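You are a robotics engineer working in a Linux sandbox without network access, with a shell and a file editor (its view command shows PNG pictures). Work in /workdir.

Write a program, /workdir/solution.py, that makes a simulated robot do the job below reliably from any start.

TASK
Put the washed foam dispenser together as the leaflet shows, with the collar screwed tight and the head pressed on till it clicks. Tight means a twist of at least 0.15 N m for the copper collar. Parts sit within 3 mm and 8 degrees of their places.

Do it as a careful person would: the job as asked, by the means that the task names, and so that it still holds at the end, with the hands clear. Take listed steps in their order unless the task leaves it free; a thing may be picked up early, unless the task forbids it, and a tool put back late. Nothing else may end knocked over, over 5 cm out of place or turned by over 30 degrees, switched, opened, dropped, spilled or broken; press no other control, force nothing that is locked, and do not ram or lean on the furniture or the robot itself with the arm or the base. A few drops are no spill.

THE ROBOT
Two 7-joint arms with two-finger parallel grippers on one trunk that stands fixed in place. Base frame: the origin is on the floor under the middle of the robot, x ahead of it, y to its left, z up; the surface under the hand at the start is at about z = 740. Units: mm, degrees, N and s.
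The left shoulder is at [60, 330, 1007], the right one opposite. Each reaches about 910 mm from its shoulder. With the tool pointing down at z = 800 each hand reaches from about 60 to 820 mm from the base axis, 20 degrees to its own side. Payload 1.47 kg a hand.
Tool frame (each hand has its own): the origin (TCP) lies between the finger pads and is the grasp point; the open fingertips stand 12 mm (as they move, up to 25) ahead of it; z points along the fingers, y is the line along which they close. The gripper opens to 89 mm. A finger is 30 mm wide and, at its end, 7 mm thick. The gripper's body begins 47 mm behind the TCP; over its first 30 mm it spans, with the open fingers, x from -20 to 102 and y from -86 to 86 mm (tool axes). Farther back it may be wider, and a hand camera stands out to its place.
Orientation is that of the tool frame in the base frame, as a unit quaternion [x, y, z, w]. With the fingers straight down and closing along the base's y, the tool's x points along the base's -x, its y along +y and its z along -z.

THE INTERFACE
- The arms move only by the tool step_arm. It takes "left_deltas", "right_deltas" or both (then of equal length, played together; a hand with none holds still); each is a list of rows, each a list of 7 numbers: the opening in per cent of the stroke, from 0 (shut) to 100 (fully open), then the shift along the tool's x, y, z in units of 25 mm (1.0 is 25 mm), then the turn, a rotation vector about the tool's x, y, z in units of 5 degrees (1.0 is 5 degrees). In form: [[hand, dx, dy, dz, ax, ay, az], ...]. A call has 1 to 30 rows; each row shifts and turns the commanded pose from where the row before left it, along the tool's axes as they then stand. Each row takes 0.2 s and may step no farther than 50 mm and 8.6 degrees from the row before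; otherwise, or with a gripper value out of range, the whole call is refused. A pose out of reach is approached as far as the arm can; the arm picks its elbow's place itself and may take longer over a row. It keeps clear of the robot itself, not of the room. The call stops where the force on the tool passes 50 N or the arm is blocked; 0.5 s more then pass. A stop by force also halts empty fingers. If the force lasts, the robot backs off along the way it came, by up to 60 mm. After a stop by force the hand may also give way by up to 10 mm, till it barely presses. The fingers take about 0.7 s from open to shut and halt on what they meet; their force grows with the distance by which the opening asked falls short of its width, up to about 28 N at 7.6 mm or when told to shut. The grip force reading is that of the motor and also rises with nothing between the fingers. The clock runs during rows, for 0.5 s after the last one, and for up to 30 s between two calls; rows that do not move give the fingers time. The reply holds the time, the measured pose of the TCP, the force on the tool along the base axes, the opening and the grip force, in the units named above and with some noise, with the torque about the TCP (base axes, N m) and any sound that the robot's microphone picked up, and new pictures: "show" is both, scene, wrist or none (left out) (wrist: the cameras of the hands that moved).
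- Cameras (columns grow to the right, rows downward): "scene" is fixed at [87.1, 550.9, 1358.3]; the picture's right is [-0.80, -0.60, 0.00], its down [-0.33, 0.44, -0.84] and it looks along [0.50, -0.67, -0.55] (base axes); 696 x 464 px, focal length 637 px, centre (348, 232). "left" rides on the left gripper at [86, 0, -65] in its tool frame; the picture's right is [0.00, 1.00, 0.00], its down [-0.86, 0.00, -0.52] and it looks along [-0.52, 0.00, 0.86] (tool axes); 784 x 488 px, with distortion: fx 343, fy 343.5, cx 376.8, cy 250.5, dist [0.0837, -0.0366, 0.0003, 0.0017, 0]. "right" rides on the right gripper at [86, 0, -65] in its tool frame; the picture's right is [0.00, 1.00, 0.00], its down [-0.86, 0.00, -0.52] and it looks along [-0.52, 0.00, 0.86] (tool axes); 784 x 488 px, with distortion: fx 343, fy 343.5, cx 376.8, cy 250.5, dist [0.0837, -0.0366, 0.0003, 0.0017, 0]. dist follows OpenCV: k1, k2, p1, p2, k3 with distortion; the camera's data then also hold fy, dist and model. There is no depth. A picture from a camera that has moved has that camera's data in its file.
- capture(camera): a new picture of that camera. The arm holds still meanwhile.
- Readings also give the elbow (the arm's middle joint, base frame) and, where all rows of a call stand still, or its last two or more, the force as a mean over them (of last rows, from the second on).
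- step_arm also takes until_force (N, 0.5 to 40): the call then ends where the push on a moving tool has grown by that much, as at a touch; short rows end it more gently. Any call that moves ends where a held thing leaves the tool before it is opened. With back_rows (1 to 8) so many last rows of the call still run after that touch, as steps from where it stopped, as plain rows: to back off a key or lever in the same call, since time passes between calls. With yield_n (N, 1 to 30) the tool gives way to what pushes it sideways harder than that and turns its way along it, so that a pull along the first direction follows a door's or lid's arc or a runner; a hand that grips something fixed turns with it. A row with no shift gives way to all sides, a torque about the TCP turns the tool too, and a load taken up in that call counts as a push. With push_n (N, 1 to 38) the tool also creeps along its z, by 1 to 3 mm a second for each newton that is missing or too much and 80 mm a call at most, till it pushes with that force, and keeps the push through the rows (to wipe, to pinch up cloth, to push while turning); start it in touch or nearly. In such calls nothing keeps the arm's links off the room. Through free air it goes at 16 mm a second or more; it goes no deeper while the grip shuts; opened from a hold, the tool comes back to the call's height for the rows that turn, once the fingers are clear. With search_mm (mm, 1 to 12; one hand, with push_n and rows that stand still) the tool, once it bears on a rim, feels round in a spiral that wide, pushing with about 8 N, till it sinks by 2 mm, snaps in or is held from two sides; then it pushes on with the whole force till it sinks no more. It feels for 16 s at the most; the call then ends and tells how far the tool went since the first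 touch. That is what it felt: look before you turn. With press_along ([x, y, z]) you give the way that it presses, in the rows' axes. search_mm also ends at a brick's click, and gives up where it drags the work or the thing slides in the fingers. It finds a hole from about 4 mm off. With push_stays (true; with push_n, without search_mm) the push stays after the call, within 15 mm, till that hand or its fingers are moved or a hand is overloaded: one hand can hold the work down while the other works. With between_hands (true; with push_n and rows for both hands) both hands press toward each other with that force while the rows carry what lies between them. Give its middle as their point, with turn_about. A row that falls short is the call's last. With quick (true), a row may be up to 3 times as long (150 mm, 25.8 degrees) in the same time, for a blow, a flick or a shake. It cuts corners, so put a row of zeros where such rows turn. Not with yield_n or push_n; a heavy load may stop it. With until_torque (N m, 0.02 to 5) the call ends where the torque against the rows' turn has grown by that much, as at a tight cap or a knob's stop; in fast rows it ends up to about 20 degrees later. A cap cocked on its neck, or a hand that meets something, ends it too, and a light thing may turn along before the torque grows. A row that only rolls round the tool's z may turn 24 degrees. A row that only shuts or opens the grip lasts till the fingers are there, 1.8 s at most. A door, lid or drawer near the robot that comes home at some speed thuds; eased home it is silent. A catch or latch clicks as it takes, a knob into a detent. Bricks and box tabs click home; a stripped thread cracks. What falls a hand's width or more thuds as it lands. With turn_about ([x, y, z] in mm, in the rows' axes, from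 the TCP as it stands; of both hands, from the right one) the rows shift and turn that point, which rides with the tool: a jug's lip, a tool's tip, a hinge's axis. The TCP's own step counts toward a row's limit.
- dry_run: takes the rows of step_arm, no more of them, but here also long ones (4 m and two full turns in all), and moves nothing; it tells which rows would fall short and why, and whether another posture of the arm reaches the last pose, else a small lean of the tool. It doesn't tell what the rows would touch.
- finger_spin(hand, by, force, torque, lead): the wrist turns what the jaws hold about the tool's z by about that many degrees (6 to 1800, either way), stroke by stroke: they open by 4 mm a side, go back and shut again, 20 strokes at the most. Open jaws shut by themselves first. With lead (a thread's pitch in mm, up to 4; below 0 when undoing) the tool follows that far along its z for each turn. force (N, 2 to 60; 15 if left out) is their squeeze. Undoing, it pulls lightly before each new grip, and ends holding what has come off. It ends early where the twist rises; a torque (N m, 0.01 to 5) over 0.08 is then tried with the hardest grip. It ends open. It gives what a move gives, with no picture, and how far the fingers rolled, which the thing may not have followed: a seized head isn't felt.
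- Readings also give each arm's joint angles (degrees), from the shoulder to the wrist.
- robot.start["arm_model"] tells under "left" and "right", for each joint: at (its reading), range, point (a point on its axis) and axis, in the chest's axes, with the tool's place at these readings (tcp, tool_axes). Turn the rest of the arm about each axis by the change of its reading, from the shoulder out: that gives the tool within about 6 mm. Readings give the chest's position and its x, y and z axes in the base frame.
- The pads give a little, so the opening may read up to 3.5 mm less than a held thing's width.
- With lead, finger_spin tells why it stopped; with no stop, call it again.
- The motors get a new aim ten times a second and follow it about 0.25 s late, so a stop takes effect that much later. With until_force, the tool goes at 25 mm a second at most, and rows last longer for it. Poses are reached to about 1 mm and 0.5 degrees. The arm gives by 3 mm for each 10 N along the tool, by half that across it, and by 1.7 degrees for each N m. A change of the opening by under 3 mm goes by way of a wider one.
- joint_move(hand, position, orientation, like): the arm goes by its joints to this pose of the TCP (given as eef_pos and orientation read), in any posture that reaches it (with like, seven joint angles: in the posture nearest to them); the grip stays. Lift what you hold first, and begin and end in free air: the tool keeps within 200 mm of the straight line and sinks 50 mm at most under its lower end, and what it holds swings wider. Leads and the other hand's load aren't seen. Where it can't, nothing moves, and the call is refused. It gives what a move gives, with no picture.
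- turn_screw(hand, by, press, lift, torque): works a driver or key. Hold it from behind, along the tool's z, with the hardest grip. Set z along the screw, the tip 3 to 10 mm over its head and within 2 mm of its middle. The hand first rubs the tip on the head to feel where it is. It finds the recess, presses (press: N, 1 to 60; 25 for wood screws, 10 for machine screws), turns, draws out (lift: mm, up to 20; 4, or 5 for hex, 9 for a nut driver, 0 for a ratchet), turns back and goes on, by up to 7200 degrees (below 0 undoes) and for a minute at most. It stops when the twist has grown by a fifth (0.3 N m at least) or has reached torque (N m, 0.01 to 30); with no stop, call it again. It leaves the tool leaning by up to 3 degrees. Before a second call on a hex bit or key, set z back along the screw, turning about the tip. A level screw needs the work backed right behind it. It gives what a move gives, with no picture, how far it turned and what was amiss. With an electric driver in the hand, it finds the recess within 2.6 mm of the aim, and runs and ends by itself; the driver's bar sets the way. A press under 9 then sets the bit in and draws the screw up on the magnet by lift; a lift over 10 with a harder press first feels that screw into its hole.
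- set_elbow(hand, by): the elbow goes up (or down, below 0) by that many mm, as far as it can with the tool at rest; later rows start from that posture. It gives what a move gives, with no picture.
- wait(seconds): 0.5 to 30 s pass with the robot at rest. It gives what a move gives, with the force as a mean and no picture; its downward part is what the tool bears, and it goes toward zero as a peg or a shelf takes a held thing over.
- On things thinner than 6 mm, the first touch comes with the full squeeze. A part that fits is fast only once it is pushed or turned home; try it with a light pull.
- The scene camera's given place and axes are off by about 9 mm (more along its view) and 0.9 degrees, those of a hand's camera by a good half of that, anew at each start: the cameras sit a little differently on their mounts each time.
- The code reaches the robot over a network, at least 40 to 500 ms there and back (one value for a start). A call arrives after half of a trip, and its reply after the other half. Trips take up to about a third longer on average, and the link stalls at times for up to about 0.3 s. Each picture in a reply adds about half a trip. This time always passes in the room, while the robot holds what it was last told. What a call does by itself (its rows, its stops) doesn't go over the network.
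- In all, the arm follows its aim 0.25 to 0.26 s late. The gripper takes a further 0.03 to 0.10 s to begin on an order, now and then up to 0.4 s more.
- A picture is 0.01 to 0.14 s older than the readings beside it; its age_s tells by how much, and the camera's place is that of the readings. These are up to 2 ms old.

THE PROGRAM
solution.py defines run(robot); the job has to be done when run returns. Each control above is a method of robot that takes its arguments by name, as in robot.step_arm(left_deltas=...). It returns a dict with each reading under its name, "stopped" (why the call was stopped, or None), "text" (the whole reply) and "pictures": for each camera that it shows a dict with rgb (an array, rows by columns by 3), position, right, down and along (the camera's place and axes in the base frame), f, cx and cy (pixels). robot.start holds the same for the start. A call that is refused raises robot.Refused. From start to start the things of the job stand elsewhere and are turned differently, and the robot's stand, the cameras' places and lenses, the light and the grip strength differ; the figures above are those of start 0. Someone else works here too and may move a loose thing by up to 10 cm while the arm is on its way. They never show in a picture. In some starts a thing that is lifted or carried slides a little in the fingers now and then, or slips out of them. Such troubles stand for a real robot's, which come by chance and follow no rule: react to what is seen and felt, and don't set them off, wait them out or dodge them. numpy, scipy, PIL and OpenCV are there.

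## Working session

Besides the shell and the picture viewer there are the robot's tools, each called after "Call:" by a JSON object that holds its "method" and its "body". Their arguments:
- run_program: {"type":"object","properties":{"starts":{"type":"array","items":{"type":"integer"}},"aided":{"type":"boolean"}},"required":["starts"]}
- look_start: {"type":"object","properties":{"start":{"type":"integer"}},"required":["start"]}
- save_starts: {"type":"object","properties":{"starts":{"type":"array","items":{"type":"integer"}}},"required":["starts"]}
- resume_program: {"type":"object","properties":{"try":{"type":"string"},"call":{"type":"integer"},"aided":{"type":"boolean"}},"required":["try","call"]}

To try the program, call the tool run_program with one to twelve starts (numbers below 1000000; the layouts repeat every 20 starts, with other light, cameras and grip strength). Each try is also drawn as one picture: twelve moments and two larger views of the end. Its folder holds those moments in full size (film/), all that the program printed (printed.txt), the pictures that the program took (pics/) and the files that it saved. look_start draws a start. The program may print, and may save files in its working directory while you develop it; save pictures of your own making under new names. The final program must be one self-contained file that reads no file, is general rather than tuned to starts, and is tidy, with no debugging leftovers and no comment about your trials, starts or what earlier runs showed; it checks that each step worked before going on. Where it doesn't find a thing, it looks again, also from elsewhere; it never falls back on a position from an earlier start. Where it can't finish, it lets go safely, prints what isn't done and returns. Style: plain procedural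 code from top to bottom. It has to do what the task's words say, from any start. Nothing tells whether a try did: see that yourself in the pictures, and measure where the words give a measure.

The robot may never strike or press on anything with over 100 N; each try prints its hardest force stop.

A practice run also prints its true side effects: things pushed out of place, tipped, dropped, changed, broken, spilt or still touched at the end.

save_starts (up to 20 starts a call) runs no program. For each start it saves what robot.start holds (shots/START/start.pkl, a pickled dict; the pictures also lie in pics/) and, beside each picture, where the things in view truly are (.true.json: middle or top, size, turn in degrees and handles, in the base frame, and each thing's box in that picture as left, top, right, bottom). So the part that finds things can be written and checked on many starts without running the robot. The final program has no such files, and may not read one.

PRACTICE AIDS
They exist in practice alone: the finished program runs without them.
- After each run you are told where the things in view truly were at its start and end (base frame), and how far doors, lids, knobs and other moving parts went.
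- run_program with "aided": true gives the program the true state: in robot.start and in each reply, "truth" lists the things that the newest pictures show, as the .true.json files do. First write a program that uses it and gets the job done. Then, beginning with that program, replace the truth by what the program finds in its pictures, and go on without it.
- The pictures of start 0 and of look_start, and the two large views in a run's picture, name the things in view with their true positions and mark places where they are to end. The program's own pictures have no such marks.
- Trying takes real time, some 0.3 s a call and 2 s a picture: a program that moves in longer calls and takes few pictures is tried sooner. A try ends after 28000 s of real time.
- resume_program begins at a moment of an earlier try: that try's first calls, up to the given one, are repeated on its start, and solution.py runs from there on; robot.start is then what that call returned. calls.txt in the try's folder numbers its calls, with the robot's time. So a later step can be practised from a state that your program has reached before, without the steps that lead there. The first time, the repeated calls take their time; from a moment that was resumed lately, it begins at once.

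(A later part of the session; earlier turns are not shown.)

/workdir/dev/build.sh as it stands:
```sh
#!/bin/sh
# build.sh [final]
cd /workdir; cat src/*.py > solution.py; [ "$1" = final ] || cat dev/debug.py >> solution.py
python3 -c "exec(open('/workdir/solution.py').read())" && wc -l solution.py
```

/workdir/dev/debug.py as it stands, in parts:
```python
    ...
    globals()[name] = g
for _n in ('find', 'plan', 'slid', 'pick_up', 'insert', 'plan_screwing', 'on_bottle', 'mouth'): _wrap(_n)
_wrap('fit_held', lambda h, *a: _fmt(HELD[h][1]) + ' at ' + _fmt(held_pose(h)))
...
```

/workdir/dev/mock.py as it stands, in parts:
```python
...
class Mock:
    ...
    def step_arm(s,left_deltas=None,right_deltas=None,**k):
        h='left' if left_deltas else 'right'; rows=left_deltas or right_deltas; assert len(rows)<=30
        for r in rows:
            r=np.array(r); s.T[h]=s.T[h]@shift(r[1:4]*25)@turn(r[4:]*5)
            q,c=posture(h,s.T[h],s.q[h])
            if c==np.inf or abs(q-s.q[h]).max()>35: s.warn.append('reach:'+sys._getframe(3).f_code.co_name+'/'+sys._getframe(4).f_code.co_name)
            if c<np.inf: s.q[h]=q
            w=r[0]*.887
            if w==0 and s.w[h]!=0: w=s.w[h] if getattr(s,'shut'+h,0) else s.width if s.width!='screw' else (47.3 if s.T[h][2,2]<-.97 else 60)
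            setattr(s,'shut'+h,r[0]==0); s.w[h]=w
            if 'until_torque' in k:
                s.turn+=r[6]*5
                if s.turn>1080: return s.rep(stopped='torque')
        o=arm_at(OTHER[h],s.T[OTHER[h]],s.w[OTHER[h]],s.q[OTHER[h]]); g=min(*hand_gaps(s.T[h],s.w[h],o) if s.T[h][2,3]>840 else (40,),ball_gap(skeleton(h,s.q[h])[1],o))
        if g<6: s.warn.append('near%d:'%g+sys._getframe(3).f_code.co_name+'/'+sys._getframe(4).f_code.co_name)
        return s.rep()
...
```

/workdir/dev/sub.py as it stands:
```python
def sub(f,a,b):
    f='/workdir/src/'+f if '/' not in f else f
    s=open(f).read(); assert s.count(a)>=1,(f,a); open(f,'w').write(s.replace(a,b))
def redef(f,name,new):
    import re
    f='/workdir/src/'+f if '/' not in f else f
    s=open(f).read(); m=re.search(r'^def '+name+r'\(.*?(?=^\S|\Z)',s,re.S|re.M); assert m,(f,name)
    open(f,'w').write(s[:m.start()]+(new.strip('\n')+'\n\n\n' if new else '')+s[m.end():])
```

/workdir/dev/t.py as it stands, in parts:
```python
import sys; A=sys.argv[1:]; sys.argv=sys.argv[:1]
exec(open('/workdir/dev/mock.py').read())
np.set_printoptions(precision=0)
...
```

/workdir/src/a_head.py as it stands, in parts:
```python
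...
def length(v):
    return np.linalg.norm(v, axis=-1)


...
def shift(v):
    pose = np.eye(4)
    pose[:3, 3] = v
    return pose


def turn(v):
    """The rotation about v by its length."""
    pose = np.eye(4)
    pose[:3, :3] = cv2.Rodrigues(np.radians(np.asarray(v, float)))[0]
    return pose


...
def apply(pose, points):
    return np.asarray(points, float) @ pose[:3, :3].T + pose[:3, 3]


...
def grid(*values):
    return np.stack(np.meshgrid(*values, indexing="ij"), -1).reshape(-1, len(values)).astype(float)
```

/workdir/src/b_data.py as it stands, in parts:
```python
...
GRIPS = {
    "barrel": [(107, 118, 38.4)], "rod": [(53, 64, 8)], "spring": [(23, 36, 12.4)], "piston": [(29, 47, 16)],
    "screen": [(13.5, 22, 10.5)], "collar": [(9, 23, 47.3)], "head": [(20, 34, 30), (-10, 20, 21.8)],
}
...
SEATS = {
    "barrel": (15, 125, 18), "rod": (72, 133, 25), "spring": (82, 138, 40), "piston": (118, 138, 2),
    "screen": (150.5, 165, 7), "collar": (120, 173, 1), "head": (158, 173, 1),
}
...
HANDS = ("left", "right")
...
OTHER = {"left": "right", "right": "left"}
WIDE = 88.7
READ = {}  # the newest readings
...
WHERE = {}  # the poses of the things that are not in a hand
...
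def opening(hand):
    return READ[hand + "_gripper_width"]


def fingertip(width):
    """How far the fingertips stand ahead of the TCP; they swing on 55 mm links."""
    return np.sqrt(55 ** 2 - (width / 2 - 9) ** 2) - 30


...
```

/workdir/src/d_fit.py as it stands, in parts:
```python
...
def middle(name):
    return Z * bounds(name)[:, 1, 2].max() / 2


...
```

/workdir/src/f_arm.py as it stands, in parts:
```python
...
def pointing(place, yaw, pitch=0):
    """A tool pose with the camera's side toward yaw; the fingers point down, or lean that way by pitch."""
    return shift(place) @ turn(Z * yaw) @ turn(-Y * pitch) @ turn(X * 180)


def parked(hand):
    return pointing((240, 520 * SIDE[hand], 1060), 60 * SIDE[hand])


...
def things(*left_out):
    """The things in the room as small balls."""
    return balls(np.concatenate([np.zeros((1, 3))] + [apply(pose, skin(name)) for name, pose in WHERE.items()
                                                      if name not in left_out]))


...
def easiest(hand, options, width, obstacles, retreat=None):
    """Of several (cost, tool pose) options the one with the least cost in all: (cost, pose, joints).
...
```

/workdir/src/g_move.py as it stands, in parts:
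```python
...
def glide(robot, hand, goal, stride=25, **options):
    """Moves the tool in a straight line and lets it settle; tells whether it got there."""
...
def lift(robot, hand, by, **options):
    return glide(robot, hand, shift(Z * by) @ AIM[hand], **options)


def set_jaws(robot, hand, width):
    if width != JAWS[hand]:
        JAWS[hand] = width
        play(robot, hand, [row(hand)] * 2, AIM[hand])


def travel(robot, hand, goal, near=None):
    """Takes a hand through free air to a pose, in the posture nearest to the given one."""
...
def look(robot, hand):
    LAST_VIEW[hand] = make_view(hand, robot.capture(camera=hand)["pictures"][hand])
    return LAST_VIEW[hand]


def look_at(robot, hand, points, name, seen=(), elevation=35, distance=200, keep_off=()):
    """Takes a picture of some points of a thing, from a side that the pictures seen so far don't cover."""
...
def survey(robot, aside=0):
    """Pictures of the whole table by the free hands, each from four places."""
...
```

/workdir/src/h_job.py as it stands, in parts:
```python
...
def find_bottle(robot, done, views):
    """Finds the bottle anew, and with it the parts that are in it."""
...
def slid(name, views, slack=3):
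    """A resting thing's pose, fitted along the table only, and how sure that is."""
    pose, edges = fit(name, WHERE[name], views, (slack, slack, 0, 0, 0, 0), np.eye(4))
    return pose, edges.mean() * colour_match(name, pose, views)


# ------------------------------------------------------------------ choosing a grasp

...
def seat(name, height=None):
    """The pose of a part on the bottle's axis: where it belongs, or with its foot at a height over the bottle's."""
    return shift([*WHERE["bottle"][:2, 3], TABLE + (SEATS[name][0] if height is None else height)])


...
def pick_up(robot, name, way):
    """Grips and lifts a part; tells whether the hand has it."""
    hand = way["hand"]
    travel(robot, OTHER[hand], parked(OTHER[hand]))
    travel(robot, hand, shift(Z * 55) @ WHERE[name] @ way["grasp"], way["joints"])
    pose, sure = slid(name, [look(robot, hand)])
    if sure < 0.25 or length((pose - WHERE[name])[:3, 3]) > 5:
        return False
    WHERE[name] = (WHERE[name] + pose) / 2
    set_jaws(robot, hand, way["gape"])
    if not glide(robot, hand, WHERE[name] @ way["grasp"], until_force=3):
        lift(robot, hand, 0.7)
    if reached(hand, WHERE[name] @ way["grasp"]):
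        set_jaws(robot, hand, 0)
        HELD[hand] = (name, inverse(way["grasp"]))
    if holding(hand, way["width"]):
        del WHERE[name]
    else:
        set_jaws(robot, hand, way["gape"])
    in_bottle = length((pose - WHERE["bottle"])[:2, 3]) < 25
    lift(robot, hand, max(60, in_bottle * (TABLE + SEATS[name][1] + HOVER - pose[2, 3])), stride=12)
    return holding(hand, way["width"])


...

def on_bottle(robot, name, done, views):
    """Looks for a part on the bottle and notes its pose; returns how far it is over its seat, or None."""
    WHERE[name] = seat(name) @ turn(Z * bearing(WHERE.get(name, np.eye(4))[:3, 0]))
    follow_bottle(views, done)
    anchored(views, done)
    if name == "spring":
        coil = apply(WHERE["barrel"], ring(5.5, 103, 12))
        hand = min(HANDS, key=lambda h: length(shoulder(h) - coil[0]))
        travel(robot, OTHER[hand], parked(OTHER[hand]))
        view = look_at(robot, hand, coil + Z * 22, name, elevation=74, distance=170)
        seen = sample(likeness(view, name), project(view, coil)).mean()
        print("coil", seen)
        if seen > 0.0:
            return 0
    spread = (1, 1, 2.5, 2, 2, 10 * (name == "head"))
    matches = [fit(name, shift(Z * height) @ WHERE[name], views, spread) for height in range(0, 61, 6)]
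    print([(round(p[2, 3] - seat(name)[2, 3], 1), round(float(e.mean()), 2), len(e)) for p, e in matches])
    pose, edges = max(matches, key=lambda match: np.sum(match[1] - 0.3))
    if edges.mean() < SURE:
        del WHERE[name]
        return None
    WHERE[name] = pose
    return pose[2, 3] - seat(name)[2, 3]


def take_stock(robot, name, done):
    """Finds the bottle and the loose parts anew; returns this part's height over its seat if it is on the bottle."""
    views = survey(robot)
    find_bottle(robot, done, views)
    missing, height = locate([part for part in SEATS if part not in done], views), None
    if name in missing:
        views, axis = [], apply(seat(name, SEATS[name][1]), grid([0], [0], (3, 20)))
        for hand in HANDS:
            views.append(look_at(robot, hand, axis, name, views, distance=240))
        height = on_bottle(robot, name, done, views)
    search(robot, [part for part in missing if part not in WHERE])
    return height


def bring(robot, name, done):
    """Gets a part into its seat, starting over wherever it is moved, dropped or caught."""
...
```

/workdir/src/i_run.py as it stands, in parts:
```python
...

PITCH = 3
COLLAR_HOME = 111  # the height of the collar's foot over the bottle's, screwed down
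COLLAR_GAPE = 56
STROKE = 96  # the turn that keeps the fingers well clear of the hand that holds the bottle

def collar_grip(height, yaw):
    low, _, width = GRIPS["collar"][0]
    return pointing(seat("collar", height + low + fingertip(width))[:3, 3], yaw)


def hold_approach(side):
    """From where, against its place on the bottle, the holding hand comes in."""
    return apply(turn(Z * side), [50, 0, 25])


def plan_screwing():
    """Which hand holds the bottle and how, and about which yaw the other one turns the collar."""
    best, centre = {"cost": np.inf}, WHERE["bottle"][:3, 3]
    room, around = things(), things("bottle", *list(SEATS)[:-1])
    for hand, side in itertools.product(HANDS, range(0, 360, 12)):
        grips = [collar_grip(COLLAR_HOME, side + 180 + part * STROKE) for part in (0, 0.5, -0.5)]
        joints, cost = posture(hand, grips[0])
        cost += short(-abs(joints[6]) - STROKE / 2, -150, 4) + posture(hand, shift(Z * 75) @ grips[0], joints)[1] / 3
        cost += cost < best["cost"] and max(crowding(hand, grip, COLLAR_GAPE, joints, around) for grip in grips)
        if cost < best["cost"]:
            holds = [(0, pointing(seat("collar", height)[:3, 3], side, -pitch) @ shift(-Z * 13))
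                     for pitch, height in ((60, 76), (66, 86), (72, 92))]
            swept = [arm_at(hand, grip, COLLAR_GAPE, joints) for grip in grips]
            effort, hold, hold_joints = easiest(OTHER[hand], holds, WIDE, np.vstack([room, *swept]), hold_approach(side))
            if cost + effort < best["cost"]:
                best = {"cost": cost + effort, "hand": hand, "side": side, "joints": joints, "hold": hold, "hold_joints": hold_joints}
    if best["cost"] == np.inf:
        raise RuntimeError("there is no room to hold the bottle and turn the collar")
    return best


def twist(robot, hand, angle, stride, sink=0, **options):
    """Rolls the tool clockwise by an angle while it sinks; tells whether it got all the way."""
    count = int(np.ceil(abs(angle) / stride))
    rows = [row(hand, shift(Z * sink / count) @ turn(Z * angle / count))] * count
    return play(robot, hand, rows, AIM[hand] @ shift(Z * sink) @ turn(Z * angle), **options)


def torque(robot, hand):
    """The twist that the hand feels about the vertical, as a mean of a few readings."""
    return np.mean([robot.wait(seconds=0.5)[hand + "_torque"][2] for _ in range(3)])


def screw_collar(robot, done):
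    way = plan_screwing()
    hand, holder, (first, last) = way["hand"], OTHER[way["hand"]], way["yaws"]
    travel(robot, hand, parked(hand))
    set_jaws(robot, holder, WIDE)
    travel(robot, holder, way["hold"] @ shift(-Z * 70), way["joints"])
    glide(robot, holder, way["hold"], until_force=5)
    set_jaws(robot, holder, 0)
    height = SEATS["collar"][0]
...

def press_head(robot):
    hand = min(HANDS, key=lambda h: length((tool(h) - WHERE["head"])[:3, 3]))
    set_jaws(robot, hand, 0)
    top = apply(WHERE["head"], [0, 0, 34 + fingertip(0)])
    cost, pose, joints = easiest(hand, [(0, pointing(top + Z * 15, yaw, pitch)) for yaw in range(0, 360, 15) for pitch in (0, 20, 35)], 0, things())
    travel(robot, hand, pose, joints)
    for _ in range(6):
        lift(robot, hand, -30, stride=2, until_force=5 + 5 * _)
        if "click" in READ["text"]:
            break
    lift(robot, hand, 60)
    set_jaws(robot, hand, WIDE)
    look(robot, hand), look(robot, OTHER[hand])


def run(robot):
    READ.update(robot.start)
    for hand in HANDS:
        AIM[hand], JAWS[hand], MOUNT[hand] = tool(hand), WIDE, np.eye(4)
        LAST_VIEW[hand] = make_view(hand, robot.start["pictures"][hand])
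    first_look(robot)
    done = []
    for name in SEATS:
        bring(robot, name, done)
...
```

```bash
cd /workdir && sed -n '/^def run/,$p' runs/008_start22/solution.py | cut -c1-200; cut -c1-210 runs/008_start22/printed.txt | tail -32; echo; sed -n '/^def run/,$p' runs/009_start22/solution.py | cut -c1-200
```

```text
def run(robot):
    note(robot.start)
    h = 'left'
    go(robot, h, [400, 200, 1030], ori(-100), g=80, quiet=True)
    T = truth(S['r'])
    b = np.array(T['stoneware dispenser']['centre']); b[2] = 0
    c = np.array(T['copper collar']['centre']); c[2] = 740
    R = ori(azim(h, c)-60)
    p = c + Z*(tip(47)+6)
    go(robot, h, [p[0], p[1], 1000], R, g=70/.887, quiet=True)
    go(robot, h, p+Z*35, R, quiet=True)
    go(robot, h, p, R, until_force=3, step=10, quiet=True)
    grip(robot, h, 0)
    go(robot, h, [p[0], p[1], 1020], R, quiet=True)
    off = tip(47)+6
    R = ori(azim(h, b)+90)
    go(robot, h, b+Z*1020, R, quiet=True)
    go(robot, h, b+Z*(920+off), R, quiet=True)
    go(robot, h, b+Z*(877+off), R, step=3, until_force=3, quiet=True)
    for d in [(0,0),(.7,0),(-.7,0),(0,.7),(0,-.7),(1.4,0),(-1.4,0),(0,1.4),(0,-1.4)]:
        q = b+[*d, 0]
        go(robot, h, q+Z*(876+off), R, quiet=True)
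        r = go(robot, h, q+Z*(855+off), R, step=2, until_force=2.5, quiet=True)
        if pose(h)[0][2] < 865+off: break
    def rep(tag):
        r = S['r']; T = truth(r)
        print(tag, (r['stopped'] or '')[:60], r['time_s'], pose(h)[0], round(split(pose(h)[1])[1]), r['left_ft_force'], r['left_torque'], 'B', T['stoneware dispenser']['centre'][:2], T['stoneware disp
    rep('seat')
    z = pose(h)[0][2]
    for i in range(7):
        r = note(robot.step_arm(left_deltas=[[0,0,0,0,0,0,2]]*18, push_n=15, until_torque=0.1)); C[h] = None
        rep('stroke')
        p = pose(h)[0]; stop = r['stopped']
        grip(robot, h, 58); 
        go(robot, h, p+Z*8, pose(h)[1], quiet=True); rep('up8'); C[h] = None
        z -= 1.5
        r = note(robot.step_arm(left_deltas=[[G[h],0,0,0,0,0,-float((azim(h, b)+90-split(pose(h)[1])[1]+20) % 360-20)/45]]*9))
        go(robot, h, [p[0], p[1], z], R, quiet=True)
        grip(robot, h, 0)
        if stop: break
    for i in range(3):
        r = note(robot.step_arm(left_deltas=[[0,0,0,0,0,0,0]]*4+[[0,0,0,0,0,0,.4]]*20, push_n=20, until_torque=0.2+0.1*i)); C[h] = None
        rep('tight')
        r = note(robot.wait(seconds=0.5)); rep('wait')
        grip(robot, h, 58); rep('open')
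        grip(robot, h, 0)
grip left 0 -> 48.4 27.6 [475.4, 132.2, 884.6] [-0.61, 0.37, 0.29] 227.8 None []
stroke  234.6 [481.8 127.4 884.3] -116 [3.2, -3.5, 15.0] [-0.34, -0.21, 0.03] B [480.0, 113.0] 98.0 C [855.0, 893.0] 69.0
grip left 58 -> 58.3 0.4 [482.0, 127.1, 884.3] [0.3, -0.38, -0.02] 236.5 None []
up8  237.4 [475.8 132.2 880.2] -116 [0.7, -0.4, 0.4] [0.0, 0.0, -0.02] B [477.0, 112.0] 98.0 C [855.0, 893.0] 70.0
grip left 0 -> 46.7 27.7 [482.5, 127.0, 883.0] [-0.01, -0.28, 0.39] 243.0 None []
stroke  247.3 [487.9 127.5 877.6] -116 [2.5, 2.3, 14.0] [-0.19, -0.09, 0.02] B [482.0, 113.0] 112.0 C [853.0, 893.0] -99.0
grip left 58 -> 58.9 0.1 [487.9, 127.7, 877.6] [0.29, 0.06, 0.01] 249.1 None []
up8  250.1 [482.6 126.9 876.3] -116 [-0.1, -0.9, -0.2] [0.0, 0.01, -0.02] B [485.0, 119.0] 113.0 C [854.0, 887.0] -99.0
grip left 0 -> 48.8 27.5 [488.0, 127.8, 881.9] [0.76, -0.44, 1.54] 255.0 None []
stroke  259.6 [490.3 124.1 878.9] -116 [-0.8, -3.0, 14.2] [-0.03, -0.05, -0.05] B [491.0, 124.0] 124.0 C [852.0, 889.0] 107.0
grip left 58 -> 57.9 0.0 [490.1, 124.1, 878.9] [-0.16, 0.06, 0.21] 261.4 None []
up8  262.4 [488.  127.8 878.1] -116 [0.0, 0.0, 0.8] [0.02, 0.01, 0.02] B [489.0, 120.0] 124.0 C [853.0, 886.0] 107.0
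grip left 0 -> 47.4 27.5 [490.4, 123.8, 880.4] [0.87, -0.42, 1.72] 267.9 None []
stroke  272.3 [492.7 119.3 877.3] -116 [1.1, -5.2, 14.3] [-0.17, -0.02, 0.01] B [494.0, 120.0] 136.0 C [851.0, 885.0] -49.0
grip left 58 -> 58.6 0.0 [493.1, 120.2, 877.3] [0.13, 0.09, -0.13] 274.1 None []
up8  275.1 [489.8 122.7 875.4] -116 [0.9, -0.3, -0.2] [-0.05, 0.01, 0.03] B [493.0, 120.0] 136.0 C [851.0, 884.0] -49.0
grip left 0 -> 47.2 28.3 [492.9, 119.3, 878.0] [-0.22, 0.13, -0.11] 280.5 None []
tight  286.1 [495.  119.3 877.7] 24 [-4.9, 2.6, 19.0] [0.3, 0.18, 0.04] B [495.0, 120.0] 135.0 C [851.0, 885.0] -88.0
wait  287.4 [495.  119.3 877.7] 24 [-4.7, 2.7, 19.1] [0.24, 0.15, 0.0] B [495.0, 120.0] 136.0 C [851.0, 885.0] -89.0
grip left 58 -> 58.4 0.0 [494.8, 119.3, 877.7] [-0.2, 0.06, 0.12] 289.1 None []
open  289.1 [494.8 119.3 877.7] 24 [-0.1, 0.3, -0.8] [0.02, 0.02, 0.0] B [494.0, 120.0] 136.0 C [851.0, 884.0] -89.0
grip left 0 -> 47.2 27.8 [494.9, 119.5, 877.8] [-0.26, 0.34, 0.13] 291.0 None []
tight  296.6 [498.6 117.7 877.4] -16 [-3.3, 2.5, 19.8] [0.08, 0.16, 0.01] B [497.0, 119.0] 135.0 C [851.0, 886.0] -128.0
wait  297.9 [498.7 117.7 877.4] -16 [-4.1, 3.2, 20.9] [0.07, 0.09, 0.04] B [497.0, 119.0] 135.0 C [851.0, 885.0] -128.0
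grip left 58 -> 58.4 0.0 [498.6, 117.7, 877.4] [0.13, 0.1, 0.16] 299.6 None []
open  299.6 [498.6 117.7 877.4] -16 [-0.4, 0.2, 0.4] [-0.01, -0.01, 0.0] B [495.0, 120.0] 134.0 C [851.0, 884.0] -127.0
grip left 0 -> 47.1 28.0 [498.8, 118.1, 877.6] [-0.1, 0.15, -0.07] 301.5 None []
tight  307.1 [504.9 115.5 876.6] -56 [1.8, -0.4, 19.3] [0.02, 0.08, 0.13] B [503.0, 119.0] 114.0 C [851.0, 884.0] -147.0
wait  308.4 [504.9 115.5 876.6] -56 [1.5, -0.9, 18.8] [-0.01, 0.09, 0.08] B [503.0, 119.0] 114.0 C [851.0, 884.0] -147.0
grip left 58 -> 58.2 0.0 [504.5, 116.0, 876.6] [-0.02, 0.24, 0.05] 310.6 None []
open  310.6 [504.5 116.  876.6] -56 [-0.6, -0.2, 0.1] [0.01, 0.0, 0.02] B [502.0, 119.0] 114.0 C [851.0, 884.0] -147.0
grip left 0 -> 47.2 27.8 [504.5, 116.0, 876.7] [-0.09, 0.06, 0.11] 312.1 None []

def run(robot):
    note(robot.start)
    h = 'left'
    go(robot, h, [400, 200, 1030], ori(-100), g=80, quiet=True)
    T = truth(S['r'])
    b = np.array(T['stoneware dispenser']['centre']); b[2] = 0
    c = np.array(T['copper collar']['centre']); c[2] = 740
    R = ori(azim(h, c)-60)
    p = c + Z*(tip(47)+6)
    go(robot, h, [p[0], p[1], 1000], R, g=70/.887, quiet=True)
    go(robot, h, p+Z*35, R, quiet=True)
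    go(robot, h, p, R, until_force=3, step=10, quiet=True)
    grip(robot, h, 0)
    go(robot, h, [p[0], p[1], 1020], R, quiet=True)
    a = azim('right', b)
    Rh = ori(a+180-20, -58)
    ph = b+Z*818-Rh[:, 2]*10
    go(robot, 'right', ph-Rh[:, 2]*60+Z*100, Rh, g=100)
    go(robot, 'right', ph-Rh[:, 2]*70, Rh, g=100)
    r = go(robot, 'right', ph, Rh, until_force=4); print(r['right_joint angles'])
    grip(robot, 'right', 0, show='both'); tell('stone')
    off = tip(47)+6
    R = ori(100)
    go(robot, h, b+Z*1020, R, quiet=True)
    go(robot, h, b+Z*(920+off), R, quiet=True)
    go(robot, h, b+Z*(877+off), R, step=3, until_force=3, quiet=True)
    for d in [(0,0),(.7,0),(-.7,0),(0,.7),(0,-.7),(1.4,0),(-1.4,0),(0,1.4),(0,-1.4)]:
        q = b+[*d, 0]
        go(robot, h, q+Z*(876+off), R, quiet=True)
        r = go(robot, h, q+Z*(855+off), R, step=2, until_force=2.5, quiet=True)
        if pose(h)[0][2] < 865+off: break
    def rep(tag):
        r = S['r']; T = truth(r)
        print(tag, [e[:70] for e in extra(r)], r['time_s'], pose(h)[0], round(split(pose(h)[1])[1]), r['left_ft_force'], r['left_torque'], r['right_torque'], 'B', T['stoneware dispenser']['centre'][:2
    rep('seat')
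    p = pose(h)[0]
    for i in range(8):
        r = note(robot.step_arm(left_deltas=[[0,0,0,.125/25,0,0,3]]*12, until_torque=0.1)); C[h] = None
        rep('stroke')
        if r['stopped']: break
        r = note(robot.step_arm(left_deltas=[[63,0,0,0,0,0,0]]+[[63,0,0,0,0,0,-4.5]]*8+[[63,0,0,0,0,0,0]]*2+[[0,0,0,0,0,0,0]]))
    for t in (.2, .3, .3):
        grip(robot, h, 56); grip(robot, h, 0)
        r = note(robot.step_arm(left_deltas=[[0,0,0,0,0,0,.3]]*30, until_torque=t)); C[h] = None
        rep('tight')
        r = note(robot.wait(seconds=0.5)); rep('wait')
    grip(robot, h, 58, show='both'); rep('open')
    robot.capture(camera='right')
    go(robot, h, b+Z*1020, pose(h)[1], quiet=True)
    t = T['foamer head']; a = np.radians(t['yaw'])
    print(t)
    go(robot, h, view_pose(t['centre'], ori(0), 300), ori(0), still=1, show='wrist')
```

```bash
cd /workdir && export OMP_NUM_THREADS=1 OPENBLAS_NUM_THREADS=1 && python3 - <<'E'
exec(open('/workdir/dev/sub.py').read())
redef('i_run.py','collar_grip','''
def collar_grip(yaw, height=0):
    low, _, width = GRIPS["collar"][0]
    return pointing(seat("collar", COLLAR_HOME + low + fingertip(width) + height)[:3, 3], yaw)
''')
sub('i_run.py',"collar_grip(COLLAR_HOME, side + 180 + part * STROKE)","collar_grip(side + 180 + part * STROKE)")
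redef('i_run.py','screw_collar','''
def release_bottle(robot, way):
    holder = OTHER[way["hand"]]
    set_jaws(robot, holder, WIDE)
    glide(robot, holder, shift(hold_approach(way["side"])) @ way["hold"], stride=12)


def hold_bottle(robot, done):
    """Grips the bottle from the side so that it can't turn along; returns the plan for both hands."""
    for _ in range(4):
        way = plan_screwing()
        holder = OTHER[way["hand"]]
        travel(robot, way["hand"], parked(way["hand"]))
        travel(robot, holder, shift(hold_approach(way["side"])) @ way["hold"], way["hold_joints"])
        set_jaws(robot, holder, WIDE)
        if still_there("bottle", [look(robot, holder)]) is not None and glide(robot, holder, way["hold"], until_force=4):
            set_jaws(robot, holder, 66)
            set_jaws(robot, holder, 0)
            if abs(opening(holder) - 59) < 3.5:
                return way
        release_bottle(robot, way)
        find_bottle(robot, done, survey(robot))
    raise RuntimeError("can't get hold of the bottle")


def stroke(robot, way, angle):
    """Turns the collar once, with a light grip; tells whether it ran freely. If not, the grip stays."""
    hand = way["hand"]
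    glide(robot, hand, collar_grip(way["side"] + 180 + angle / 2), until_force=6)
    set_jaws(robot, hand, GRIPS["collar"][0][2] - 2.5)
    free = twist(robot, hand, angle, 8, PITCH * angle / 360, until_torque=0.1)
    if free:
        set_jaws(robot, hand, COLLAR_GAPE)
    return free


def tighten(robot, way):
    """Turns the collar slowly with a firm grip; tells whether it stands against the twist that is asked for."""
    hand = way["hand"]
    set_jaws(robot, hand, COLLAR_GAPE)
    glide(robot, hand, collar_grip(way["side"] + 180 + STROKE / 2), until_force=6)
    idle, felt = torque(robot, hand), 0
    set_jaws(robot, hand, 0)
    for _ in range(6):
        twist(robot, hand, 15, 0.5, until_torque=max(0.06, TIGHT + 0.04 - felt))
        felt = torque(robot, hand) - idle
        if felt > TIGHT:
            break
    set_jaws(robot, hand, COLLAR_GAPE)
    return felt > TIGHT


def screw_collar(robot, done):
    """Screws the collar down tight. One that jams on the way is undone and run on anew."""
    for attempt in range(3):
        way = hold_bottle(robot, done)
        hand = way["hand"]
        set_jaws(robot, hand, COLLAR_GAPE)
        travel(robot, hand, collar_grip(way["side"] + 180, 75), way["joints"])
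        look(robot, hand)
        tight = False
        if lift(robot, hand, -75, until_force=4):
            for _ in range(5 * attempt):
                stroke(robot, way, -STROKE)
                set_jaws(robot, hand, COLLAR_GAPE)
            tight = any(not stroke(robot, way, STROKE) and tighten(robot, way) for _ in range(20))
        glide(robot, hand, collar_grip(way["side"] + 180, 75), stride=12)
        release_bottle(robot, way)
        height = on_bottle(robot, "collar", done[:-1], side_views(robot, "collar"), COLLAR_HOME)
        if height is None:
            bring(robot, "collar", done[:-1])
        elif tight and height < 2.5:
            return
    raise RuntimeError("the collar won't screw down tight")
''')
sub('i_run.py',"PITCH = 3\n","PITCH = 3\nTIGHT = 0.2  # N m, with a margin over the 0.15 that count as tight\n")
sub('h_job.py','''def on_bottle(robot, name, done, views):''','''def side_views(robot, name):
    """A picture by each hand of the place where a part goes."""
    views, axis = [], apply(seat(name, SEATS[name][1]), grid([0], [0], (3, 20)))
    for hand in HANDS:
        views.append(look_at(robot, hand, axis, name, views, 30, 220))
    return views


def on_bottle(robot, name, done, views, home=None):''')
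sub('h_job.py','''        views, axis = [], apply(seat(name, SEATS[name][1]), grid([0], [0], (3, 20)))
        for hand in HANDS:
            views.append(look_at(robot, hand, axis, name, views, distance=240))
        height = on_bottle(robot, name, done, views)
''','''        height = on_bottle(robot, name, done, side_views(robot, name))
''')
sub('h_job.py',"WHERE[name] = seat(name) @ turn(","WHERE[name] = seat(name, home) @ turn(")
sub('h_job.py',"    return pose[2, 3] - seat(name)[2, 3]","    return pose[2, 3] - seat(name, home)[2, 3]")
sub('h_job.py','''    pose, sure = slid(name, [look(robot, hand)])
    if sure < 0.25 or length((pose - WHERE[name])[:3, 3]) > 5:
        return False
''','''    pose = still_there(name, [look(robot, hand)])
    if pose is None:
        return False
''')
sub('h_job.py','''# ------------------------------------------------------------------ choosing a grasp''','''def still_there(name, views):
    """A thing's pose in these pictures, or None if it isn't where it was."""
    pose, sure = slid(name, views)
    return pose if sure > 0.25 and length((pose - WHERE[name])[:3, 3]) < 5 else None


# ------------------------------------------------------------------ choosing a grasp''')
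sub('/workdir/dev/mock.py',"if w==0 and s.w[h]!=0:","if w==0 and s.w[h]!=0 and s.width is not None:")
sub('/workdir/dev/debug.py',"'on_bottle', 'mouth')","'on_bottle', 'mouth', 'torque')")
E
(timeout 550 python3 dev/mock.py 0 1 2 3 7 9 > /tmp/m0 & timeout 550 python3 dev/mock.py 10 12 15 17 18 19 > /tmp/m1; wait; cat /tmp/m0 /tmp/m1 | cut -c1-300)
```

```text
0 ba3r-55 ro0l0 sp1r0 pi0l0 sc0r0 co0l0 [l 3.7] he0r0 jm 70 t 29 near5:stroke/<genexpr>
1 ba2l-55 ro0l0 sp2l0 pi0l0 sc0l0 co0l0 [l 4.1] he0l0 jm 74 t 31 near5:stroke/<genexpr>
2 ba3r-45 ro0l0 sp1r0 pi0r0 sc0r0 co0r0 [l 3.7] FAIL RuntimeError('the right arm has no clear way') [('screw_collar', 120), ('side_views', 321), ('look_at', 93), ('travel', 57), ('route', 64), ('route', 209)] jm 56 t 32 near5:stroke/<genexpr> reach:lift/let_go reach:lift/pick_up reach:pick_up/pick_u
3 ba3r-45 ro0l0 sp1r0 pi0r0 sc1r-20 co0l0 [l 3.7] he0r-20 jm 73 t 31 near1:lift/press_head near5:stroke/<genexpr>
7 ba3r-55 ro0l0 sp2r20 pi0l0 sc0l0 co0l-20 [l 4.8] he1l-20 jm 70 t 33 near-11:lift/press_head near5:stroke/<genexpr> reach:lift/pick_up
9 ba2l-55 ro1l0 sp2l0 pi0l0 sc1l-20 co0l-20 [l 4.5] he8l-90 jm 75 t 34 near-5:lift/press_head near5:press_head/run near5:stroke/<genexpr> reach:insert/bring reach:lift/let_go reach:screw_collar/run
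10 ba3l55 ro0l0 sp2l0 pi0l-20 sc0l0 co0l-20 [l 4.1] he0l0 jm 73 t 31 near5:stroke/<genexpr> reach:lift/pick_up
12 ba2l-45 ro0l0 sp1l0 pi0l0 sc0l0 co0l0 [l 4.4] he0l0 jm 76 t 29 near5:stroke/<genexpr>
15 ba2l-55 ro0l0 sp1l0 pi0l0 sc7l-35 co0l0 [l 4.4] he1r20 jm 73 t 29 near5:stroke/<genexpr>
17 ba3l-45 ro0r0 sp1r0 pi0r0 sc1l-20 co0l-20 [l 6.1] he0r0 jm 71 t 31 near5:stroke/<genexpr> reach:insert/bring
18 ba4r55 ro0l0 sp2l0 pi0l0 sc0l0 co0l0 [l 4.2] he1l-20 jm 77 t 29 near5:stroke/<genexpr>
19 ba3r-45 ro0l0 sp1l0 pi0l-20 sc0l0 co0l-20 [l 3.9] he0l0 jm 72 t 27 near-14:lift/press_head near0:lift/press_head near0:press_head/run near5:stroke/<genexpr>
```

```bash
cd /workdir && export OMP_NUM_THREADS=1 OPENBLAS_NUM_THREADS=1 && python3 - <<'E'
exec(open('/workdir/dev/sub.py').read())
sub('i_run.py','''    glide(robot, holder, shift(hold_approach(way["side"])) @ way["hold"], stride=12)
''','''    travel(robot, way["hand"], parked(way["hand"]))
    glide(robot, holder, shift(hold_approach(way["side"])) @ way["hold"], stride=12)
    travel(robot, holder, parked(holder))
''')
redef('i_run.py','press_head','''
def press_head(robot):
    """Presses on the head with shut fingers, harder each time; tells whether it clicked."""
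    top, ways = apply(WHERE["head"], 2 * middle("head")) + Z * fingertip(0), []
    for hand in HANDS:
        options = [(0, pointing(top + Z * 8, yaw)) for yaw in range(0, 360, 15)]
        ways.append((*easiest(hand, options, 0, things(), Z * 50), hand))
    _, pose, joints, hand = min(ways, key=lambda way: way[0])
    if pose is None:
        raise RuntimeError("there is no room to press the head")
    travel(robot, OTHER[hand], parked(OTHER[hand]))
    travel(robot, hand, shift(Z * 40) @ pose, joints)
    set_jaws(robot, hand, 0)
    glide(robot, hand, pose)
    clicked = False
    for _ in range(8):
        glide(robot, hand, shift(-Z * 45) @ pose, stride=1.5, until_force=4)
        clicked = "click" in READ["text"]
        if clicked or READ[hand + "_ft_force"][2] > 36:
            break
    glide(robot, hand, shift(Z * 40) @ pose, stride=5)
    return clicked
''')
sub('/workdir/dev/mock.py',"s.warn.append('reach:'+","s.warn.append('reach%s%s:'%(s.q[h].astype(int),q.astype(int) if c<np.inf else '')+")
sub('i_run.py',"    press_head(robot)\n","    press_head(robot)\n    on_bottle(robot, \"head\", done[:-1], side_views(robot, \"head\"), 140)\n")
E
(timeout 550 python3 dev/mock.py 2 9 > /tmp/m0 & timeout 550 python3 dev/mock.py 10 17 > /tmp/m1; wait; cat /tmp/m0 /tmp/m1 | sed 's/  */ /g'| cut -c1-500)
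```

```text
2 ba3r-45 ro0l0 sp1r0 pi0r0 sc0r0 co0r0 [l 3.7] he0l-20 jm 74 t 33 near5:stroke/<genexpr> reach[ 30 1 13 135 0 42 46][-44 0 89 135 0 44 46]:lift/pick_up reach[ 45 0 -19 126 0 53 -48][ 10 0 15 125 0 55 -48]:lift/let_go reach[ 54 -1 -10 134 0 47 46][ 7 0 36 135 0 44 46]:pick_up/pick_up reach[ 65 1 -39 126 0 52 23][104 0 -78 125 0 54 17]:screw_collar/run
9 ba2l-55 ro1l0 sp2l0 pi0l0 sc1l-20 co0l-20 [l 4.5] he8l-90 jm 83 t 36 near5:stroke/<genexpr> reach[ 30 1 -36 127 1 51 143][ 66 0 -72 126 1 53 143]:lift/let_go reach[ 37 0 -43 125 0 54 144][ 81 0 -87 125 1 53 143]:insert/bring reach[-12 0 6 126 0 52 52][-83 0 77 125 0 54 45]:screw_collar/run
10 ba3l55 ro0l0 sp2l0 pi0l-20 sc0l0 co0l-20 [l 4.1] he0l0 jm 83 t 33 near5:stroke/<genexpr> reach[ 22 1 8 138 0 40 122][ 64 0 -33 137 0 42 122]:lift/pick_up
17 ba3l-45 ro0r0 sp1r0 pi0r0 sc1l-20 co0l-20 [l 6.1] he0r0 jm 79 t 33 near5:stroke/<genexpr> reach[ 47 -1 -36 117 7 107 11][ 10 0 0 120 8 103 10]:insert/bring
```

```bash
cd /workdir && dev/build.sh
```

```text
1535 solution.py
```

Call:
{"method": "run_program", "body": {"starts": [22,4,27,21,9,5,6,10], "aided": true}}

```text
start 22: the program ran to its end; ended at 211 s after 99 calls; force stops 0; side effects: none; picture: runs/013_start22/film.png
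truly, at the start (base frame, mm): stoneware dispenser middle [466.0, 134.0, 802.0], turned -154.0 degrees; pump barrel middle [442.0, -41.0, 764.0], turned 90.0 degrees; valve rod middle [363.0, 34.0, 778.0], turned -91.0 degrees; pump spring middle [402.0, -1.0, 763.0], turned -172.0 degrees; pump piston middle [348.0, 203.0, 763.0], turned 23.0 degrees; foam screen middle [501.0, -77.0, 751.0], turned -106.0 degrees; copper collar middle [301.0, 108.0, 756.0], turned -101.0 degrees; foamer head middle [272.0, -15.0, 757.0], turned -69.0 degrees; foam dispenser leaflet middle [668.0, 72.0, 873.0], turned -104.0 degrees; small silicone mat middle [397.0, -72.0, 753.0], turned -91.0 degrees
truly, at the end (base frame, mm): stoneware dispenser middle [466.0, 134.0, 802.0], turned -154.0 degrees; pump barrel middle [467.0, 133.0, 814.0], turned -24.0 degrees; valve rod middle [467.0, 133.0, 845.0], turned 154.0 degrees; pump spring middle [402.0, -1.0, 763.0], turned -172.0 degrees; pump piston middle [348.0, 203.0, 763.0], turned 23.0 degrees; foam screen middle [501.0, -77.0, 751.0], turned -106.0 degrees; copper collar middle [301.0, 108.0, 756.0], turned -101.0 degrees; foamer head middle [272.0, -15.0, 757.0], turned -69.0 degrees; foam dispenser leaflet middle [668.0, 72.0, 873.0], turned -104.0 degrees; small silicone mat middle [397.0, -72.0, 753.0], turned -91.0 degrees
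RuntimeError: there is no way to grip the rod
END 210.6 cpu 71

start 4: the program ran to its end; ended at 468 s after 213 calls; force stops 0; side effects: none; picture: runs/013_start4/film.png
truly, at the start (base frame, mm): stoneware dispenser middle [576.0, 154.0, 802.0], turned 80.0 degrees; pump barrel middle [545.0, -87.0, 764.0], turned 91.0 degrees; valve rod middle [464.0, -14.0, 778.0], turned -89.0 degrees; pump spring middle [635.0, -63.0, 758.0], turned -45.0 degrees; pump piston middle [379.0, -121.0, 763.0], turned 157.0 degrees; foam screen middle [388.0, 15.0, 751.0], turned 105.0 degrees; copper collar middle [361.0, -214.0, 756.0], turned -15.0 degrees; foamer head middle [456.0, -304.0, 757.0], turned 41.0 degrees; small silicone mat middle [501.0, -119.0, 753.0], turned -89.0 degrees
truly, at the end (base frame, mm): stoneware dispenser middle [576.0, 154.0, 802.0], turned 80.0 degrees; pump barrel middle [576.0, 153.0, 814.0], turned 104.0 degrees; pump piston middle [576.0, 152.0, 881.0], turned -169.0 degrees; foam screen middle [576.0, 152.0, 902.0], turned 19.0 degrees; copper collar middle [463.0, -60.0, 761.0], turned 102.0 degrees; foamer head middle [456.0, -304.0, 757.0], turned 41.0 degrees; small silicone mat middle [501.0, -119.0, 753.0], turned -89.0 degrees
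RuntimeError: there is no way to grip the collar
END 466.7 cpu 68

start 27: the program ran to its end; ended at 546 s after 312 calls; force stops 0; side effects: none; picture: runs/013_start27/film.png
truly, at the start (base frame, mm): stoneware dispenser middle [518.0, 192.0, 802.0], turned -44.0 degrees; pump barrel middle [548.0, 8.0, 764.0], turned 91.0 degrees; valve rod middle [467.0, 81.0, 778.0], turned -89.0 degrees; pump spring middle [464.0, 267.0, 758.0], turned 163.0 degrees; pump piston middle [624.0, 136.0, 763.0], turned -165.0 degrees; foam screen middle [610.0, -86.0, 751.0], turned 9.0 degrees; copper collar middle [519.0, -166.0, 760.0], turned 159.0 degrees; foamer head middle [390.0, 208.0, 757.0], turned 57.0 degrees; small silicone mat middle [503.0, -24.0, 753.0], turned -89.0 degrees; foam dispenser leaflet middle [761.0, 82.0, 873.0], turned -87.0 degrees
truly, at the end (base frame, mm): stoneware dispenser middle [519.0, 192.0, 802.0], turned -44.0 degrees; pump barrel middle [519.0, 192.0, 814.0], turned 52.0 degrees; pump piston middle [519.0, 192.0, 881.0], turned 91.0 degrees; foam screen middle [518.0, 192.0, 902.0], turned -135.0 degrees; copper collar middle [458.0, -101.0, 761.0], turned 23.0 degrees; foamer head middle [390.0, 208.0, 757.0], turned 57.0 degrees
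RuntimeError: can't find the bottle
END 546.1 cpu 71

start 21: the program ran to its end; ended at 411 s after 217 calls; force stops 0; side effects: none; picture: runs/013_start21/film.png
truly, at the start (base frame, mm): stoneware dispenser middle [442.0, 207.0, 802.0], turned 70.0 degrees; pump barrel middle [473.0, 13.0, 764.0], turned 90.0 degrees; valve rod middle [393.0, 87.0, 778.0], turned -90.0 degrees; pump spring middle [503.0, 274.0, 758.0], turned -11.0 degrees; pump piston middle [577.0, 0.0, 763.0], turned 29.0 degrees; foam screen middle [353.0, -67.0, 756.0], turned 23.0 degrees; copper collar middle [588.0, -103.0, 756.0], turned 31.0 degrees; foamer head middle [395.0, -209.0, 757.0], turned -34.0 degrees; small silicone mat middle [428.0, -18.0, 753.0], turned -90.0 degrees; foam dispenser leaflet middle [704.0, 265.0, 873.0], turned -102.0 degrees
truly, at the end (base frame, mm): stoneware dispenser middle [442.0, 207.0, 802.0], turned 70.0 degrees; pump piston middle [442.0, 207.0, 881.0], turned 75.0 degrees; foam screen middle [442.0, 207.0, 902.0], turned 167.0 degrees; copper collar middle [442.0, 207.0, 876.0], turned 0.0 degrees; foamer head middle [395.0, -209.0, 757.0], turned -34.0 degrees; small silicone mat middle [428.0, -18.0, 753.0], turned -90.0 degrees; foam dispenser leaflet middle [704.0, 265.0, 873.0], turned -102.0 degrees
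RuntimeError: the right arm was held up
END 410.3 cpu 56

start 9: the program ran to its end; ended at 1088 s after 633 calls; force stops 0; side effects: none; picture: runs/013_start9/film.png
truly, at the start (base frame, mm): stoneware dispenser middle [508.0, 378.0, 802.0], turned -30.0 degrees; pump barrel middle [535.0, 61.0, 764.0], turned 90.0 degrees; valve rod middle [455.0, 135.0, 778.0], turned -90.0 degrees; pump spring middle [411.0, 88.0, 763.0], turned -56.0 degrees; pump piston middle [601.0, 42.0, 763.0], turned 64.0 degrees; foam screen middle [538.0, -179.0, 751.0], turned 90.0 degrees; copper collar middle [395.0, 142.0, 760.0], turned 3.0 degrees; foamer head middle [381.0, 11.0, 752.0], turned 51.0 degrees; small silicone mat middle [490.0, 30.0, 753.0], turned -90.0 degrees; foam dispenser leaflet middle [747.0, 129.0, 873.0], turned -86.0 degrees
truly, at the end (base frame, mm): stoneware dispenser middle [499.0, 355.0, 802.0], turned -45.0 degrees; pump piston middle [499.0, 356.0, 881.0], turned 128.0 degrees; foam screen middle [499.0, 355.0, 902.0], turned 3.0 degrees; copper collar middle [499.0, 355.0, 867.0], turned -21.0 degrees; foamer head middle [381.0, 11.0, 752.0], turned 51.0 degrees; foam dispenser leaflet middle [747.0, 129.0, 873.0], turned -86.0 degrees; small silicone mat middle [490.0, 30.0, 753.0], turned -90.0 degrees
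KeyError: 'collar'
END 1087.9 cpu 71

start 5: the program ran to its end; ended at 695 s after 437 calls; force stops 0; side effects: none; picture: runs/013_start5/film.png
truly, at the start (base frame, mm): stoneware dispenser middle [485.0, 259.0, 802.0], turned 164.0 degrees; pump barrel middle [419.0, 13.0, 764.0], turned 92.0 degrees; valve rod middle [337.0, 85.0, 778.0], turned -88.0 degrees; pump spring middle [493.0, 98.0, 758.0], turned -83.0 degrees; pump piston middle [520.0, -118.0, 763.0], turned -105.0 degrees; foam screen middle [435.0, 124.0, 745.0], turned 13.0 degrees; copper collar middle [406.0, -170.0, 759.0], turned 104.0 degrees; foamer head middle [347.0, 191.0, 757.0], turned 166.0 degrees; small silicone mat middle [375.0, -19.0, 753.0], turned -88.0 degrees; foam dispenser leaflet middle [669.0, 248.0, 873.0], turned -91.0 degrees
truly, at the end (base frame, mm): stoneware dispenser middle [485.0, 259.0, 802.0], turned 164.0 degrees; pump barrel middle [485.0, 258.0, 814.0], turned 119.0 degrees; pump piston middle [484.0, 258.0, 881.0], turned -93.0 degrees; foam screen middle [485.0, 258.0, 902.0], turned -124.0 degrees; foamer head middle [347.0, 191.0, 757.0], turned 166.0 degrees; foam dispenser leaflet middle [669.0, 248.0, 873.0], turned -91.0 degrees; small silicone mat middle [375.0, -19.0, 753.0], turned -88.0 degrees
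RuntimeError: there is no way to grip the collar
END 694.6 cpu 102

start 6: the program ran to its end; ended at 267 s after 148 calls; force stops 0; side effects: fo barrel is still touched; picture: runs/013_start6/film.png
truly, at the start (base frame, mm): stoneware dispenser middle [414.0, 168.0, 802.0], turned -83.0 degrees; pump barrel middle [493.0, -43.0, 764.0], turned 97.0 degrees; valve rod middle [405.0, 21.0, 778.0], turned -83.0 degrees; pump spring middle [537.0, 161.0, 758.0], turned 63.0 degrees; pump piston middle [533.0, 46.0, 766.0], turned 96.0 degrees; foam screen middle [612.0, -173.0, 751.0], turned 47.0 degrees; copper collar middle [484.0, -165.0, 761.0], turned -95.0 degrees; foamer head middle [375.0, 91.0, 757.0], turned -177.0 degrees; small silicone mat middle [452.0, -79.0, 753.0], turned -83.0 degrees
truly, at the end (base frame, mm): stoneware dispenser middle [449.0, 79.0, 773.0], turned -167.0 degrees; pump barrel middle [220.0, 487.0, 1008.0], turned 59.0 degrees; valve rod middle [401.0, -7.0, 755.0], turned 46.0 degrees; pump spring middle [537.0, 161.0, 758.0], turned 63.0 degrees; pump piston middle [533.0, 46.0, 766.0], turned 96.0 degrees; foam screen middle [612.0, -173.0, 751.0], turned 47.0 degrees; copper collar middle [484.0, -165.0, 761.0], turned -95.0 degrees; foamer head middle [329.0, 37.0, 757.0], turned 171.0 degrees; small silicone mat middle [452.0, -79.0, 753.0], turned -83.0 degrees
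RuntimeError: can't find the bottle
END 266.3 cpu 40

start 10: the program ran to its end; ended at 1402 s after 805 calls; force stops 0; side effects: none; picture: runs/013_start10/film.png
truly, at the start (base frame, mm): stoneware dispenser middle [555.0, 315.0, 802.0], turned 30.0 degrees; pump barrel middle [535.0, 61.0, 764.0], turned 91.0 degrees; valve rod middle [455.0, 135.0, 778.0], turned -90.0 degrees; pump spring middle [417.0, 117.0, 763.0], turned 16.0 degrees; pump piston middle [636.0, -88.0, 763.0], turned -108.0 degrees; foam screen middle [493.0, -12.0, 756.0], turned -158.0 degrees; copper collar middle [356.0, 51.0, 756.0], turned -46.0 degrees; foamer head middle [497.0, 200.0, 757.0], turned 66.0 degrees; small silicone mat middle [490.0, 30.0, 753.0], turned -90.0 degrees; foam dispenser leaflet middle [742.0, 165.0, 873.0], turned -84.0 degrees
truly, at the end (base frame, mm): stoneware dispenser middle [551.0, 312.0, 802.0], turned 9.0 degrees; pump piston middle [551.0, 312.0, 881.0], turned 50.0 degrees; copper collar middle [551.0, 312.0, 867.0], turned -55.0 degrees; foamer head middle [554.0, 301.0, 917.0], turned 105.0 degrees
  #804 t1402 travel<run<run r [ 240.6 -519.9 1059.8] F [-0.3  0.7 -0.7] T -0.03 -0.01 w 88.2
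END 1402.3 cpu 126
```

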